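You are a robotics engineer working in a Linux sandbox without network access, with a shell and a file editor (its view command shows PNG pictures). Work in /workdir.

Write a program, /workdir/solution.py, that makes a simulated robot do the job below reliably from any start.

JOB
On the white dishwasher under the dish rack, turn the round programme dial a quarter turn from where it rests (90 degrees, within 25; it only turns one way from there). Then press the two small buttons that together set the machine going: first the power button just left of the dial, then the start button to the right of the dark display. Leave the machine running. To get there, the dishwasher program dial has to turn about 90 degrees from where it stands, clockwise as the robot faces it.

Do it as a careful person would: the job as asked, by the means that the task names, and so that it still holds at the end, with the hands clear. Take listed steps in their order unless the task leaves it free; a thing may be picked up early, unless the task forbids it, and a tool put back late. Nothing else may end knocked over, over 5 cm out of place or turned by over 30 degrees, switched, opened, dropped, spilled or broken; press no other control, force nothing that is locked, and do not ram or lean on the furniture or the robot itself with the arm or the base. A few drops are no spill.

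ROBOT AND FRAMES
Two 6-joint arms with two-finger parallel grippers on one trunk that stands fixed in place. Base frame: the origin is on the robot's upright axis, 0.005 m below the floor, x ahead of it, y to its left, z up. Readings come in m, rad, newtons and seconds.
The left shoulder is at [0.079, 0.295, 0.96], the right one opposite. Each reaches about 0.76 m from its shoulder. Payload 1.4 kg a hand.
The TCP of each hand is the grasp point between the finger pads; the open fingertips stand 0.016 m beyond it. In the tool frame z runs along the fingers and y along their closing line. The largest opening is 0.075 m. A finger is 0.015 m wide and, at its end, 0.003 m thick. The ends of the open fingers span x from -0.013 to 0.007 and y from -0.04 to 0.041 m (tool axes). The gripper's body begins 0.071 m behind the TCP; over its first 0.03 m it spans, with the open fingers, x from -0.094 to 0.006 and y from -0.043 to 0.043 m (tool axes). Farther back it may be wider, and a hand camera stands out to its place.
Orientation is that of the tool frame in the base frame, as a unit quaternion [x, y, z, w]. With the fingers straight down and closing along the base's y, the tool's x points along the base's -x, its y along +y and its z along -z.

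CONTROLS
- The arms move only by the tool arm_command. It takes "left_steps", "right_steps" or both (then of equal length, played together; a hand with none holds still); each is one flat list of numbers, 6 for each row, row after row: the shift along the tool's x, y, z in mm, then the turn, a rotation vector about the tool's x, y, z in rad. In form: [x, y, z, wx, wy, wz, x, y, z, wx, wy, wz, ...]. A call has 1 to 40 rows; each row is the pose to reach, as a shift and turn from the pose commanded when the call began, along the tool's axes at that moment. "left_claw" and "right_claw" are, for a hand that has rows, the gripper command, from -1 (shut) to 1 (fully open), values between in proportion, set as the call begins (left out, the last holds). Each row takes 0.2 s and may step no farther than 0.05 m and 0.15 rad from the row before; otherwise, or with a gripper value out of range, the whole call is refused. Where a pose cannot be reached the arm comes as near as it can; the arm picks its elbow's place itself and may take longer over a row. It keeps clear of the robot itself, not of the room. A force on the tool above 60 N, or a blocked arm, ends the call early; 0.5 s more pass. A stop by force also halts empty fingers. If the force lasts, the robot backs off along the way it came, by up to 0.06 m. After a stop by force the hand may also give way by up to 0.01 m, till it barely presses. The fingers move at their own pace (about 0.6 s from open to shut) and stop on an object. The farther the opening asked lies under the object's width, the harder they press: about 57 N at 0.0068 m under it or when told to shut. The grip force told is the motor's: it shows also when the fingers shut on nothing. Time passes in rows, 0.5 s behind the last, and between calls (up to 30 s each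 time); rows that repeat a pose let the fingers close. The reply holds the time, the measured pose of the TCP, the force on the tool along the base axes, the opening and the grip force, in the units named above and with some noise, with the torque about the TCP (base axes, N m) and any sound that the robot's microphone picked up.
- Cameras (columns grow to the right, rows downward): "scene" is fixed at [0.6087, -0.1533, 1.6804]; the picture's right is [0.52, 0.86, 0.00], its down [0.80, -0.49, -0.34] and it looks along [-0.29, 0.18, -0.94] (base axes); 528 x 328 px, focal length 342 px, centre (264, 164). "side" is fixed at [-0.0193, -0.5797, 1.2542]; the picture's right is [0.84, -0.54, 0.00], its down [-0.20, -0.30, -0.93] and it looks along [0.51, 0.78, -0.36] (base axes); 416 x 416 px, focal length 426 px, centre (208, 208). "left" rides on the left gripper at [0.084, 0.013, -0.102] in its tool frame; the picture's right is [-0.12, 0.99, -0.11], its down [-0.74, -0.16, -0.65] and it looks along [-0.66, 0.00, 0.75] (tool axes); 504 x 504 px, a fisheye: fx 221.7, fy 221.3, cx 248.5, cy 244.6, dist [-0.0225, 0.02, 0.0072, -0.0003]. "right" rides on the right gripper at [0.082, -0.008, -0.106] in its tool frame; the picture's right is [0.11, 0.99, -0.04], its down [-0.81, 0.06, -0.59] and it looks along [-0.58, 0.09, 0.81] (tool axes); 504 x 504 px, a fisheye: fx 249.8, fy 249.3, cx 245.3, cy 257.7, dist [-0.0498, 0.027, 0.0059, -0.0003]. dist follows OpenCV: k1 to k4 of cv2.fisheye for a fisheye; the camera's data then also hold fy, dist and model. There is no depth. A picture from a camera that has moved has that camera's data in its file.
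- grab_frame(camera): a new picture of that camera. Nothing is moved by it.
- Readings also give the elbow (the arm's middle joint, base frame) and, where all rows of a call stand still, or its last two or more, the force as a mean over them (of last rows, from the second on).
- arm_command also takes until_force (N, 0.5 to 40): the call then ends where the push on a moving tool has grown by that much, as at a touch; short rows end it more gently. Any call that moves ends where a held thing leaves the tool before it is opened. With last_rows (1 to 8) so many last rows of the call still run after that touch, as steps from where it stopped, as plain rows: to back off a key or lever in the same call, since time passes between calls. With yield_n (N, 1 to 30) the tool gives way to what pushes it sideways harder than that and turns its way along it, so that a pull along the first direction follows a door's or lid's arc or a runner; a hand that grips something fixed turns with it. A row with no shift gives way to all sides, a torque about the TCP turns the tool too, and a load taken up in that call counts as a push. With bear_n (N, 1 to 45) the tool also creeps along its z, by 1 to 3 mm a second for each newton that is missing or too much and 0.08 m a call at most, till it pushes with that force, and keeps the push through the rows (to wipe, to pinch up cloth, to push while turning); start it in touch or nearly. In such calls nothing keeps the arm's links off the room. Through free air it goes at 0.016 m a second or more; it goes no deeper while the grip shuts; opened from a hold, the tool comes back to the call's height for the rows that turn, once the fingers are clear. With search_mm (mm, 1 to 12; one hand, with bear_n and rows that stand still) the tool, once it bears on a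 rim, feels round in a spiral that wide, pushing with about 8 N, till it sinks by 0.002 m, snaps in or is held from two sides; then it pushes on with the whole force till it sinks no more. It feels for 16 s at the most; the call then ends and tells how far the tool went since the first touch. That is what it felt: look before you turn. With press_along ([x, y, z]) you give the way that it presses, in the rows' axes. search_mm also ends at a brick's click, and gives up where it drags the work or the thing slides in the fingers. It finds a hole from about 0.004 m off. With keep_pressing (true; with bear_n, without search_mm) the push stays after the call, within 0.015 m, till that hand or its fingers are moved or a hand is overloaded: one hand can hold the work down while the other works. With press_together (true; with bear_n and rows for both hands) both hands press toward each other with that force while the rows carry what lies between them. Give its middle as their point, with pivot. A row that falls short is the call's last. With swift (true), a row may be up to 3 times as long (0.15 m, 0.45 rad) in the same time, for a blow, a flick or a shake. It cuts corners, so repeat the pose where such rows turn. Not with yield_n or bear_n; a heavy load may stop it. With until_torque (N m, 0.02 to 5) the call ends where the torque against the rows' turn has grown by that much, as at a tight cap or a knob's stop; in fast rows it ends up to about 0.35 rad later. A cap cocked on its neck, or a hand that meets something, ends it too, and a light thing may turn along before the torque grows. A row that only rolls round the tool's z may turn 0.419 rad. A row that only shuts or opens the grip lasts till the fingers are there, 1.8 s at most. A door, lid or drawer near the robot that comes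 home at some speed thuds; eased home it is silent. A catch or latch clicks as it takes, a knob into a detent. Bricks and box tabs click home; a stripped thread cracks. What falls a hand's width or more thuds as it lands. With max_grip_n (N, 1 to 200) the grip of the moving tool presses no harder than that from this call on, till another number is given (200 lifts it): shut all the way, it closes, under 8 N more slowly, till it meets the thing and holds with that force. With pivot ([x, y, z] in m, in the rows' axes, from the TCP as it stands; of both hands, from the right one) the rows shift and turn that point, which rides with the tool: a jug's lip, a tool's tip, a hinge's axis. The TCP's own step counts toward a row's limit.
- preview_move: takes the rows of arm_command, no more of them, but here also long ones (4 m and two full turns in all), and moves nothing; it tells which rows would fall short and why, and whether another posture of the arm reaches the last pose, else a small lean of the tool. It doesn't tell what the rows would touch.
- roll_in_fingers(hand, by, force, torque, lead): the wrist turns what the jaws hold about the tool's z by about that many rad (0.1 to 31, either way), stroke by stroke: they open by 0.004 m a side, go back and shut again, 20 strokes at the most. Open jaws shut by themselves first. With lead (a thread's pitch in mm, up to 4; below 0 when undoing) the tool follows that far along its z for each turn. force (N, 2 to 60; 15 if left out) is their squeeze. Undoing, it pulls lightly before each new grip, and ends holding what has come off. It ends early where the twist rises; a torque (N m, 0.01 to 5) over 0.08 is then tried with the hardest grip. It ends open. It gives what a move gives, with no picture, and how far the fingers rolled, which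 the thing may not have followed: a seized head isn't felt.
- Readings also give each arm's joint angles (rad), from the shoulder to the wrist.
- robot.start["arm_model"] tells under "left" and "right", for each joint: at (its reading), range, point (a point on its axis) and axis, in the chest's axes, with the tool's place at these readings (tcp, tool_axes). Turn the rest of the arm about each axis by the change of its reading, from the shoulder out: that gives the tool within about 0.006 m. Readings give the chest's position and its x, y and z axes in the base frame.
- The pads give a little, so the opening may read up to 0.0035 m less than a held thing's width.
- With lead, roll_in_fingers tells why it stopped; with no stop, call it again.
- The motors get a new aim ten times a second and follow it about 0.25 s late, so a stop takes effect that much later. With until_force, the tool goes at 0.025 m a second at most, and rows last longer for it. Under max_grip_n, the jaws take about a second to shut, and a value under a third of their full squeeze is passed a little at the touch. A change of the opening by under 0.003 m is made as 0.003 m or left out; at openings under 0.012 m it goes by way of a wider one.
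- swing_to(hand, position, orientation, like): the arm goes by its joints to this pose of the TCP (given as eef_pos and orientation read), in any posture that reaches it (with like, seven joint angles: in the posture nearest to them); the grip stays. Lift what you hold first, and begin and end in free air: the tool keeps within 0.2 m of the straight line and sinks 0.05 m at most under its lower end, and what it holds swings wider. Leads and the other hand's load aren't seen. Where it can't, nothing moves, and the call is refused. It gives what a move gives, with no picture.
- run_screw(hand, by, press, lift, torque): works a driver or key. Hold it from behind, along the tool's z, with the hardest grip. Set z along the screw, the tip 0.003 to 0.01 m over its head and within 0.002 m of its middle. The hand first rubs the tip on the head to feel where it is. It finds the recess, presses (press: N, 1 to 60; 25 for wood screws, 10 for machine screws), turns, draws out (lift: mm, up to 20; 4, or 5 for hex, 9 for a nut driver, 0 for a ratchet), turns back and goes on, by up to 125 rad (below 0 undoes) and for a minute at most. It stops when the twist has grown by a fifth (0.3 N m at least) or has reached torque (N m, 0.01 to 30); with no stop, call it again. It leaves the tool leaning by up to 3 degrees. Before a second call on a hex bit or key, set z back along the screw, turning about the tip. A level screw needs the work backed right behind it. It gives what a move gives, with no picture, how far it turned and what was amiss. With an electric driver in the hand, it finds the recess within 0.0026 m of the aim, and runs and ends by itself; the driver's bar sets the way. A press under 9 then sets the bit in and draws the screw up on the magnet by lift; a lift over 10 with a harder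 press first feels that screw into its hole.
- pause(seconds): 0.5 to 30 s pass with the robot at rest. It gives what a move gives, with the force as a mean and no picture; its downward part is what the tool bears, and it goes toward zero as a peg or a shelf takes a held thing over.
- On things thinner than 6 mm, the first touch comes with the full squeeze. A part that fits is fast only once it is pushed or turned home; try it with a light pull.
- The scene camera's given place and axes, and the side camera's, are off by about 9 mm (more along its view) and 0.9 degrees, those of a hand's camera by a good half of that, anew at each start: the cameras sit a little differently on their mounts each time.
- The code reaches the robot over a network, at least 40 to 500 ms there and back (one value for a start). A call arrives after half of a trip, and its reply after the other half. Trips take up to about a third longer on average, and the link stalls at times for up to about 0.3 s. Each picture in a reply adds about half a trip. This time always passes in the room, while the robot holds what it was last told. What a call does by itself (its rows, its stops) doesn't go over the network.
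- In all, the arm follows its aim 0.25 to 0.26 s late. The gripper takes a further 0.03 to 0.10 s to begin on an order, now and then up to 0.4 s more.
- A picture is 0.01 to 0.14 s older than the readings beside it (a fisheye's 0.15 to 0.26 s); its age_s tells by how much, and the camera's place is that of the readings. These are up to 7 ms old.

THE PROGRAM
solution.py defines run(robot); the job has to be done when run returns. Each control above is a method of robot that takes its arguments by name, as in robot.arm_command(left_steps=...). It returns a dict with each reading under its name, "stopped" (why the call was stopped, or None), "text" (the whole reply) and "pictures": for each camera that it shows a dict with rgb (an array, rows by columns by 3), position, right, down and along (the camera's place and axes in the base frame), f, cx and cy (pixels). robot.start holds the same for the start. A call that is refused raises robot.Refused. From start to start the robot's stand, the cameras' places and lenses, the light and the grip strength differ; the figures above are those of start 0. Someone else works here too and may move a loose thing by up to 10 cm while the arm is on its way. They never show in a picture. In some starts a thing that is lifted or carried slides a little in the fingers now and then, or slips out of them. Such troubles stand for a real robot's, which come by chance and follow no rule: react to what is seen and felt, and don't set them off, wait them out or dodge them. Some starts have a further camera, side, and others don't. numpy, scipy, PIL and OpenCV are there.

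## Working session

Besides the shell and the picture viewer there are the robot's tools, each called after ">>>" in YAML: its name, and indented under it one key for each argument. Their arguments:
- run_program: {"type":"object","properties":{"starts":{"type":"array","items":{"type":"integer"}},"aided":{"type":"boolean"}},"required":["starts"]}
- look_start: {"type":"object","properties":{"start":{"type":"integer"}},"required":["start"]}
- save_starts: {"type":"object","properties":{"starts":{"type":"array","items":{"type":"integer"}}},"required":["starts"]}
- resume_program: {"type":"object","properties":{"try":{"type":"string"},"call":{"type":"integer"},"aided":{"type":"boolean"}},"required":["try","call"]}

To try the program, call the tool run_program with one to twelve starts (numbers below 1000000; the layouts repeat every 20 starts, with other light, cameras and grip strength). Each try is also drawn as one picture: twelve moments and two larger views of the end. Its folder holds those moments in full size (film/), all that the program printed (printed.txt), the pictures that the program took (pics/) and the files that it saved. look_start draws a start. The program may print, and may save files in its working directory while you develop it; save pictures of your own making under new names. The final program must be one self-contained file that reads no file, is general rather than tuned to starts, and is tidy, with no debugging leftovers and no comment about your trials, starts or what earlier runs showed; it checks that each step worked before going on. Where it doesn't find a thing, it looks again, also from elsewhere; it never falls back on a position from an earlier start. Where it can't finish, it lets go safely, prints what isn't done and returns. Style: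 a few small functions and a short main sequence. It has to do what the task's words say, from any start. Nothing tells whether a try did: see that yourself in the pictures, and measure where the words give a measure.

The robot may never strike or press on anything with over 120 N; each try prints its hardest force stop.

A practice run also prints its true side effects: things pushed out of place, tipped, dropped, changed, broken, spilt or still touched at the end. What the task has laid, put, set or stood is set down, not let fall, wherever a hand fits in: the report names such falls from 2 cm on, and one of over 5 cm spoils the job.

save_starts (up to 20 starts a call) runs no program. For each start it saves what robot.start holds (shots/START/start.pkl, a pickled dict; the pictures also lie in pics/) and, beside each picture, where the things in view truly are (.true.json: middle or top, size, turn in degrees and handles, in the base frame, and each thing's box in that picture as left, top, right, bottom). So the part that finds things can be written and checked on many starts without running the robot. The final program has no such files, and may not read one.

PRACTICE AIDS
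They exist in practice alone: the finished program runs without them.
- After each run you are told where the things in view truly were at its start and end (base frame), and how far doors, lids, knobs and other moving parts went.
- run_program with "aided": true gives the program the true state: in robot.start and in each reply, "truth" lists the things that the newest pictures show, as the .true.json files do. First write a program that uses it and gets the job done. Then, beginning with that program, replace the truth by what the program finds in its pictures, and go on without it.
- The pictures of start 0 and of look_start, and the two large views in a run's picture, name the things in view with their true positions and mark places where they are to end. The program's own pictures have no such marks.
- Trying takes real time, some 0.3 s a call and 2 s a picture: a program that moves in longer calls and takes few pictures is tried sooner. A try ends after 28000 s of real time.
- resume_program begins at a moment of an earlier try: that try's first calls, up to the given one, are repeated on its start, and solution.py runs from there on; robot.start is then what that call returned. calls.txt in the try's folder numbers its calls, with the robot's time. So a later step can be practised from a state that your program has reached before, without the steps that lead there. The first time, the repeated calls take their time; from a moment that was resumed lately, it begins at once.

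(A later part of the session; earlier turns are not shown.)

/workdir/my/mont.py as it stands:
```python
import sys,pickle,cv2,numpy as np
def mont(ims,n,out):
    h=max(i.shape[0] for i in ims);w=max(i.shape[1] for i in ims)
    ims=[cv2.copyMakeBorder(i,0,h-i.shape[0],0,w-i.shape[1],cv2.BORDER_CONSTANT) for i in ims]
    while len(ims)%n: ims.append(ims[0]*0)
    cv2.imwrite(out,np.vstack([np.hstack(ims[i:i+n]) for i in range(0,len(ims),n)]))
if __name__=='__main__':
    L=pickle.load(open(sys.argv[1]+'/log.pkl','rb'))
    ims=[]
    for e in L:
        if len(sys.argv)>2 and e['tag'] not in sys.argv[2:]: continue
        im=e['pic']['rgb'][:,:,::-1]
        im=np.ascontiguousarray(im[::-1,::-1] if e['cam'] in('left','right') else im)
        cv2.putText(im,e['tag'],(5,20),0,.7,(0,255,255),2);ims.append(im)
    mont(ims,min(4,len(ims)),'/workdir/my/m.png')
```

View /workdir/my/m.png

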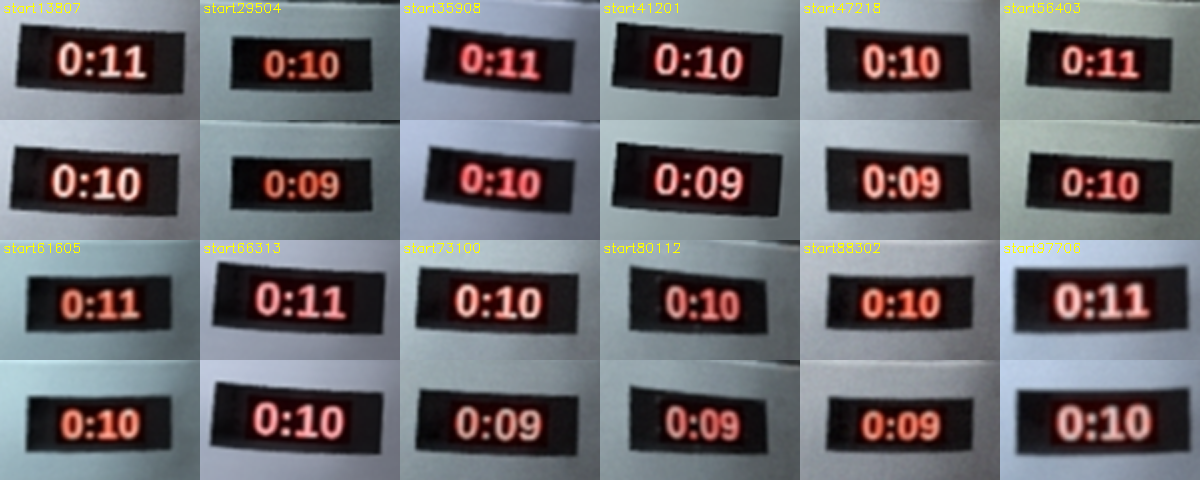

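>>> run_program:
  starts: [52709,18410,90511,24614,77015,39916,68317,45119]

```text
start 52709: the program ran to its end; ended at 105 s after 77 calls; force stops 0; side effects: none; picture: runs/017_start52709/film.png
truly, at the start (base frame, m): dishwasher program dial middle [0.496, 0.191, 0.796], turned to 0.0 degrees (shut 0.0, open 240.0); dishwasher power button middle [0.453, 0.237, 0.79], slid to -0.0 (shut 0.0, open 0.002); water glass middle [0.531, 0.423, 1.002], turned -128.0 degrees; water glass middle [0.592, 0.5, 1.002], turned -128.0 degrees; red cup middle [0.542, 0.312, 0.989], turned -128.0 degrees; water glass middle [0.653, 0.577, 1.002], turned -128.0 degrees; washing-up liquid middle [0.4, 0.944, 1.001], turned -58.0 degrees; dish rack middle [0.663, 0.406, 0.99], turned -128.0 degrees
truly, at the end (base frame, m): dishwasher program dial middle [0.496, 0.191, 0.796], turned to 87.9 degrees (shut 0.0, open 240.0); dishwasher power button middle [0.453, 0.237, 0.79], slid to -0.0 (shut 0.0, open 0.002); dishwasher start button middle [0.729, 0.019, 0.79], slid to -0.0 (shut 0.0, open 0.002); red cup middle [0.542, 0.312, 0.989], turned -128.0 degrees; water glass middle [0.531, 0.423, 1.002], turned -128.0 degrees; dishwasher door middle [0.558, 0.203, 0.475], turned to -0.0 degrees (shut 0.0, open 88.0); water glass middle [0.592, 0.5, 1.002], turned -128.0 degrees
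truly, parts that move: dishwasher program dial turns from 0 (shut) to 240 (open) degrees: 0 at the start, 0 to 87.9 on the way, 87.9 at the end; dishwasher power button slides from 0 (shut) to 2 (open) mm: -0 at the start, -0 to 1.8 on the way, -0 at the end; dishwasher start button slides from 0 (shut) to 2 (open) mm: -0 at the start, -0 to 2.1 on the way, -0 at the end; dishwasher door turns from 0 (shut) to 88 (open) degrees: -0 at the start, -0 to -0 on the way, -0 at the end

start 18410: the program ran to its end; ended at 94 s after 74 calls; force stops 0; side effects: none; picture: runs/017_start18410/film.png
truly, at the start (base frame, m): dishwasher program dial middle [0.543, 0.15, 0.752], turned to 0.0 degrees (shut 0.0, open 240.0); dishwasher power button middle [0.509, 0.198, 0.746], slid to -0.0 (shut 0.0, open 0.002); dishwasher start button middle [0.738, -0.036, 0.746], slid to -0.0 (shut 0.0, open 0.002); red cup middle [0.6, 0.256, 0.931], turned -136.0 degrees; water glass middle [0.603, 0.359, 0.943], turned -136.0 degrees; water glass middle [0.668, 0.424, 0.943], turned -136.0 degrees; dish rack middle [0.723, 0.328, 0.931], turned -136.0 degrees
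truly, at the end (base frame, m): dishwasher program dial middle [0.543, 0.15, 0.752], turned to 87.9 degrees (shut 0.0, open 240.0); dishwasher power button middle [0.509, 0.198, 0.746], slid to -0.0 (shut 0.0, open 0.002); dishwasher start button middle [0.738, -0.036, 0.746], slid to -0.0 (shut 0.0, open 0.002); red cup middle [0.6, 0.256, 0.931], turned -136.0 degrees; water glass middle [0.603, 0.359, 0.943], turned -136.0 degrees; dishwasher door middle [0.603, 0.154, 0.454], turned to -0.0 degrees (shut 0.0, open 88.0); dish rack middle [0.723, 0.328, 0.931], turned -136.0 degrees
truly, parts that move: dishwasher program dial turns from 0 (shut) to 240 (open) degrees: 0 at the start, 0 to 87.9 on the way, 87.9 at the end; dishwasher power button slides from 0 (shut) to 2 (open) mm: -0 at the start, -0 to 1.9 on the way, -0 at the end; dishwasher start button slides from 0 (shut) to 2 (open) mm: -0 at the start, -0 to 1.9 on the way, -0 at the end; dishwasher door turns from 0 (shut) to 88 (open) degrees: -0 at the start, -0 to -0 on the way, -0 at the end

start 90511: the program ran to its end; ended at 86 s after 71 calls; force stops 0; side effects: none; picture: runs/017_start90511/film.png
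truly, at the start (base frame, m): dishwasher program dial middle [0.471, 0.25, 0.708], turned to 0.0 degrees (shut 0.0, open 240.0); dishwasher power button middle [0.433, 0.291, 0.702], slid to -0.0 (shut 0.0, open 0.002); dishwasher start button middle [0.678, 0.096, 0.702], slid to -0.0 (shut 0.0, open 0.002); red cup middle [0.512, 0.357, 0.879], turned -129.0 degrees; water glass middle [0.503, 0.456, 0.891], turned -129.0 degrees; water glass middle [0.557, 0.525, 0.891], turned -129.0 degrees; dish rack middle [0.62, 0.441, 0.88], turned -129.0 degrees
truly, at the end (base frame, m): dishwasher program dial middle [0.471, 0.25, 0.708], turned to 89.8 degrees (shut 0.0, open 240.0); dishwasher power button middle [0.433, 0.291, 0.702], slid to -0.0 (shut 0.0, open 0.002); dishwasher start button middle [0.678, 0.096, 0.702], slid to -0.0 (shut 0.0, open 0.002); red cup middle [0.512, 0.357, 0.879], turned -129.0 degrees; water glass middle [0.503, 0.456, 0.891], turned -129.0 degrees; dishwasher door middle [0.526, 0.261, 0.422], turned to -0.0 degrees (shut 0.0, open 88.0); dish rack middle [0.62, 0.441, 0.88], turned -129.0 degrees; water glass middle [0.557, 0.525, 0.891], turned -129.0 degrees
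truly, parts that move: dishwasher program dial turns from 0 (shut) to 240 (open) degrees: 0 at the start, 0 to 89.8 on the way, 89.8 at the end; dishwasher power button slides from 0 (shut) to 2 (open) mm: -0 at the start, -0 to 1.8 on the way, -0 at the end; dishwasher start button slides from 0 (shut) to 2 (open) mm: -0 at the start, -0 to 1.8 on the way, -0 at the end; dishwasher door turns from 0 (shut) to 88 (open) degrees: -0 at the start, -0 to -0 on the way, -0 at the end

start 24614: the program ran to its end; ended at 84 s after 72 calls; force stops 0; side effects: none; picture: runs/017_start24614/film.png
truly, at the start (base frame, m): dishwasher program dial middle [0.542, 0.194, 0.818], turned to 0.0 degrees (shut 0.0, open 240.0); dishwasher power button middle [0.506, 0.246, 0.811], slid to -0.0 (shut 0.0, open 0.002); dishwasher start button middle [0.75, -0.013, 0.811], slid to -0.0 (shut 0.0, open 0.002); red cup middle [0.607, 0.308, 1.012], turned -137.0 degrees; water glass middle [0.611, 0.42, 1.025], turned -137.0 degrees; dish rack middle [0.741, 0.384, 1.013], turned -137.0 degrees; water glass middle [0.684, 0.489, 1.025], turned -137.0 degrees
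truly, at the end (base frame, m): dishwasher program dial middle [0.542, 0.194, 0.818], turned to 88.6 degrees (shut 0.0, open 240.0); dishwasher power button middle [0.506, 0.246, 0.811], slid to -0.0 (shut 0.0, open 0.002); dishwasher start button middle [0.75, -0.013, 0.811], slid to -0.0 (shut 0.0, open 0.002); red cup middle [0.607, 0.308, 1.012], turned -137.0 degrees; water glass middle [0.611, 0.42, 1.025], turned -137.0 degrees; dishwasher door middle [0.606, 0.197, 0.493], turned to -0.0 degrees (shut 0.0, open 88.0)
truly, parts that move: dishwasher program dial turns from 0 (shut) to 240 (open) degrees: 0 at the start, 0 to 88.6 on the way, 88.6 at the end; dishwasher power button slides from 0 (shut) to 2 (open) mm: -0 at the start, -0 to 2.1 on the way, -0 at the end; dishwasher start button slides from 0 (shut) to 2 (open) mm: -0 at the start, -0 to 2.1 on the way, -0 at the end; dishwasher door turns from 0 (shut) to 88 (open) degrees: -0 at the start, -0 to -0 on the way, -0 at the end

start 77015: the program ran to its end; ended at 94 s after 74 calls; force stops 0; side effects: none; picture: runs/017_start77015/film.png
truly, at the start (base frame, m): dishwasher program dial middle [0.499, 0.21, 0.799], turned to 0.0 degrees (shut 0.0, open 240.0); dishwasher power button middle [0.457, 0.256, 0.792], slid to -0.0 (shut 0.0, open 0.002); dishwasher start button middle [0.73, 0.036, 0.792], slid to -0.0 (shut 0.0, open 0.002); red cup middle [0.547, 0.329, 0.99], turned -129.0 degrees; water glass middle [0.536, 0.44, 1.003], turned -129.0 degrees; dish rack middle [0.667, 0.421, 0.99], turned -129.0 degrees; water glass middle [0.598, 0.516, 1.003], turned -129.0 degrees
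truly, at the end (base frame, m): dishwasher program dial middle [0.499, 0.21, 0.799], turned to 88.0 degrees (shut 0.0, open 240.0); dishwasher power button middle [0.457, 0.256, 0.792], slid to -0.0 (shut 0.0, open 0.002); dishwasher start button middle [0.73, 0.036, 0.792], slid to -0.0 (shut 0.0, open 0.002); red cup middle [0.547, 0.329, 0.99], turned -129.0 degrees; water glass middle [0.536, 0.44, 1.003], turned -129.0 degrees; dishwasher door middle [0.562, 0.222, 0.48], turned to -0.0 degrees (shut 0.0, open 88.0); water glass middle [0.598, 0.516, 1.003], turned -129.0 degrees; dish rack middle [0.667, 0.421, 0.99], turned -129.0 degrees
truly, parts that move: dishwasher program dial turns from 0 (shut) to 240 (open) degrees: 0 at the start, 0 to 88.1 on the way, 88 at the end; dishwasher power button slides from 0 (shut) to 2 (open) mm: -0 at the start, -0 to 2.1 on the way, -0 at the end; dishwasher start button slides from 0 (shut) to 2 (open) mm: -0 at the start, -0 to 2.1 on the way, -0 at the end; dishwasher door turns from 0 (shut) to 88 (open) degrees: -0 at the start, -0 to -0 on the way, -0 at the end

start 39916: the program ran to its end; ended at 106 s after 75 calls; force stops 0; side effects: none; picture: runs/017_start39916/film.png
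truly, at the start (base frame, m): dishwasher program dial middle [0.545, 0.157, 0.826], turned to 0.0 degrees (shut 0.0, open 240.0); dishwasher power button middle [0.507, 0.21, 0.82], slid to -0.0 (shut 0.0, open 0.002); dishwasher start button middle [0.762, -0.048, 0.82], slid to -0.0 (shut 0.0, open 0.002); water glass middle [0.61, 0.39, 1.038], turned -135.0 degrees; red cup middle [0.608, 0.275, 1.025], turned -135.0 degrees; water glass middle [0.682, 0.461, 1.038], turned -135.0 degrees
truly, at the end (base frame, m): dishwasher program dial middle [0.545, 0.157, 0.826], turned to 88.4 degrees (shut 0.0, open 240.0); dishwasher power button middle [0.507, 0.21, 0.82], slid to -0.0 (shut 0.0, open 0.002); dishwasher start button middle [0.762, -0.048, 0.82], slid to -0.0 (shut 0.0, open 0.002); red cup middle [0.608, 0.275, 1.025], turned -135.0 degrees; water glass middle [0.61, 0.39, 1.038], turned -135.0 degrees; dishwasher door middle [0.61, 0.162, 0.495], turned to -0.0 degrees (shut 0.0, open 88.0)
truly, parts that move: dishwasher program dial turns from 0 (shut) to 240 (open) degrees: 0 at the start, 0 to 88.4 on the way, 88.4 at the end; dishwasher power button slides from 0 (shut) to 2 (open) mm: -0 at the start, -0 to 2.1 on the way, -0 at the end; dishwasher start button slides from 0 (shut) to 2 (open) mm: -0 at the start, -0 to 2.1 on the way, -0 at the end; dishwasher door turns from 0 (shut) to 88 (open) degrees: -0 at the start, -0 to 0.1 on the way, -0 at the end

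start 68317: the program ran to its end; ended at 117 s after 82 calls; force stops 0; side effects: none; picture: runs/017_start68317/film.png
truly, at the start (base frame, m): dishwasher program dial middle [0.487, 0.243, 0.798], turned to 0.0 degrees (shut 0.0, open 240.0); dishwasher power button middle [0.445, 0.29, 0.792], slid to -0.0 (shut 0.0, open 0.002); red cup middle [0.536, 0.363, 0.991], turned -130.0 degrees; water glass middle [0.527, 0.474, 1.004], turned -130.0 degrees; water glass middle [0.59, 0.55, 1.004], turned -130.0 degrees; dish rack middle [0.659, 0.454, 0.991], turned -130.0 degrees
truly, at the end (base frame, m): dishwasher program dial middle [0.487, 0.243, 0.798], turned to 90.1 degrees (shut 0.0, open 240.0); dishwasher power button middle [0.445, 0.29, 0.792], slid to -0.0 (shut 0.0, open 0.002); dishwasher start button middle [0.717, 0.065, 0.792], slid to -0.0 (shut 0.0, open 0.002); red cup middle [0.536, 0.363, 0.991], turned -130.0 degrees; water glass middle [0.527, 0.474, 1.004], turned -130.0 degrees; dishwasher door middle [0.55, 0.254, 0.477], turned to -0.0 degrees (shut 0.0, open 88.0); water glass middle [0.59, 0.55, 1.004], turned -130.0 degrees
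truly, parts that move: dishwasher program dial turns from 0 (shut) to 240 (open) degrees: 0 at the start, 0 to 90.1 on the way, 90.1 at the end; dishwasher power button slides from 0 (shut) to 2 (open) mm: -0 at the start, -0 to 2.1 on the way, -0 at the end; dishwasher start button slides from 0 (shut) to 2 (open) mm: -0 at the start, -0 to 2.1 on the way, -0 at the end; dishwasher door turns from 0 (shut) to 88 (open) degrees: -0 at the start, -0 to -0 on the way, -0 at the end

start 45119: the program ran to its end; ended at 95 s after 79 calls; force stops 0; side effects: none; picture: runs/017_start45119/film.png
truly, at the start (base frame, m): dishwasher program dial middle [0.509, 0.116, 0.753], turned to 0.0 degrees (shut 0.0, open 240.0); dishwasher power button middle [0.479, 0.166, 0.747], slid to -0.0 (shut 0.0, open 0.002); dishwasher start button middle [0.686, -0.085, 0.747], slid to -0.0 (shut 0.0, open 0.002); red cup middle [0.574, 0.215, 0.93], turned -141.0 degrees; water glass middle [0.585, 0.318, 0.942], turned -141.0 degrees; dish rack middle [0.701, 0.277, 0.931], turned -141.0 degrees; water glass middle [0.656, 0.375, 0.942], turned -141.0 degrees
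truly, at the end (base frame, m): dishwasher program dial middle [0.509, 0.116, 0.753], turned to 88.4 degrees (shut 0.0, open 240.0); dishwasher power button middle [0.479, 0.166, 0.747], slid to -0.0 (shut 0.0, open 0.002); dishwasher start button middle [0.686, -0.085, 0.747], slid to -0.0 (shut 0.0, open 0.002); red cup middle [0.574, 0.215, 0.93], turned -141.0 degrees; water glass middle [0.585, 0.318, 0.942], turned -141.0 degrees; dishwasher door middle [0.568, 0.115, 0.457], turned to -0.0 degrees (shut 0.0, open 88.0); dish rack middle [0.701, 0.277, 0.931], turned -141.0 degrees
truly, parts that move: dishwasher program dial turns from 0 (shut) to 240 (open) degrees: 0 at the start, 0 to 88.4 on the way, 88.4 at the end; dishwasher power button slides from 0 (shut) to 2 (open) mm: -0 at the start, -0 to 1.8 on the way, -0 at the end; dishwasher start button slides from 0 (shut) to 2 (open) mm: -0 at the start, -0 to 1.9 on the way, -0 at the end; dishwasher door turns from 0 (shut) to 88 (open) degrees: -0 at the start, -0 to 0.1 on the way, -0 at the end
```

```bash
cd /workdir; cat runs/017_*/printed.txt | head; cd my; python3 - <<'EOF'
import glob,cv2,numpy as np
from scipy import ndimage
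from mont import mont
ims=[]
for run in sorted(glob.glob('../runs/017_*')):
    fs=sorted(glob.glob(run+'/pics/*.png'))[-2:];col=[]
    for f in fs:
        im=np.ascontiguousarray(cv2.imread(f)[::-1,::-1]);g=im.astype(float)
        red=((g[...,2]>130)&(g[...,2]>g[...,1]+35)).astype(float);red[:300]=0;red[:,:130]=0;red[:,400:]=0
        y,x=np.unravel_index(np.argmax(ndimage.uniform_filter(red,(20,40))),red.shape)
        col.append(cv2.resize(cv2.getRectSubPix(im,(100,60),(float(x),float(y))),None,fx=2,fy=2,interpolation=cv2.INTER_CUBIC))
    im=np.vstack(col);cv2.putText(im,run[12:],(3,12),0,.45,(0,255,255),1);ims.append(im)
mont(ims,4,'m.png')
EOF
cmp /workdir/solution.py /workdir/my/sol.py && echo same
```

```text
same
```

View /workdir/my/m.png

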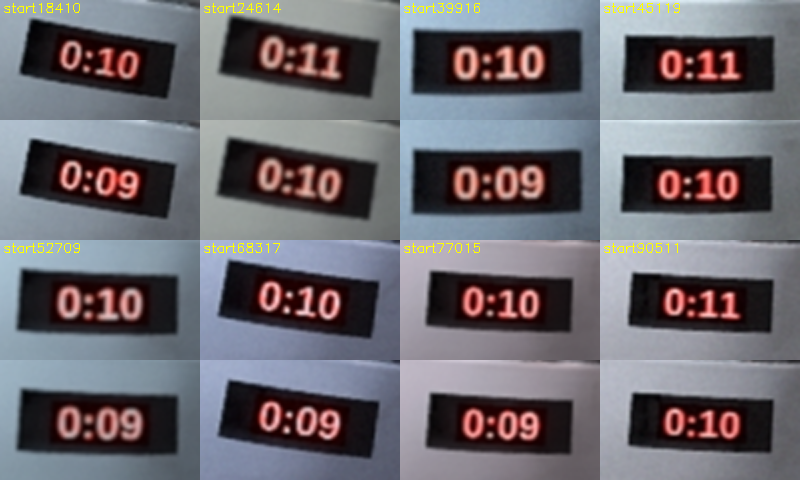

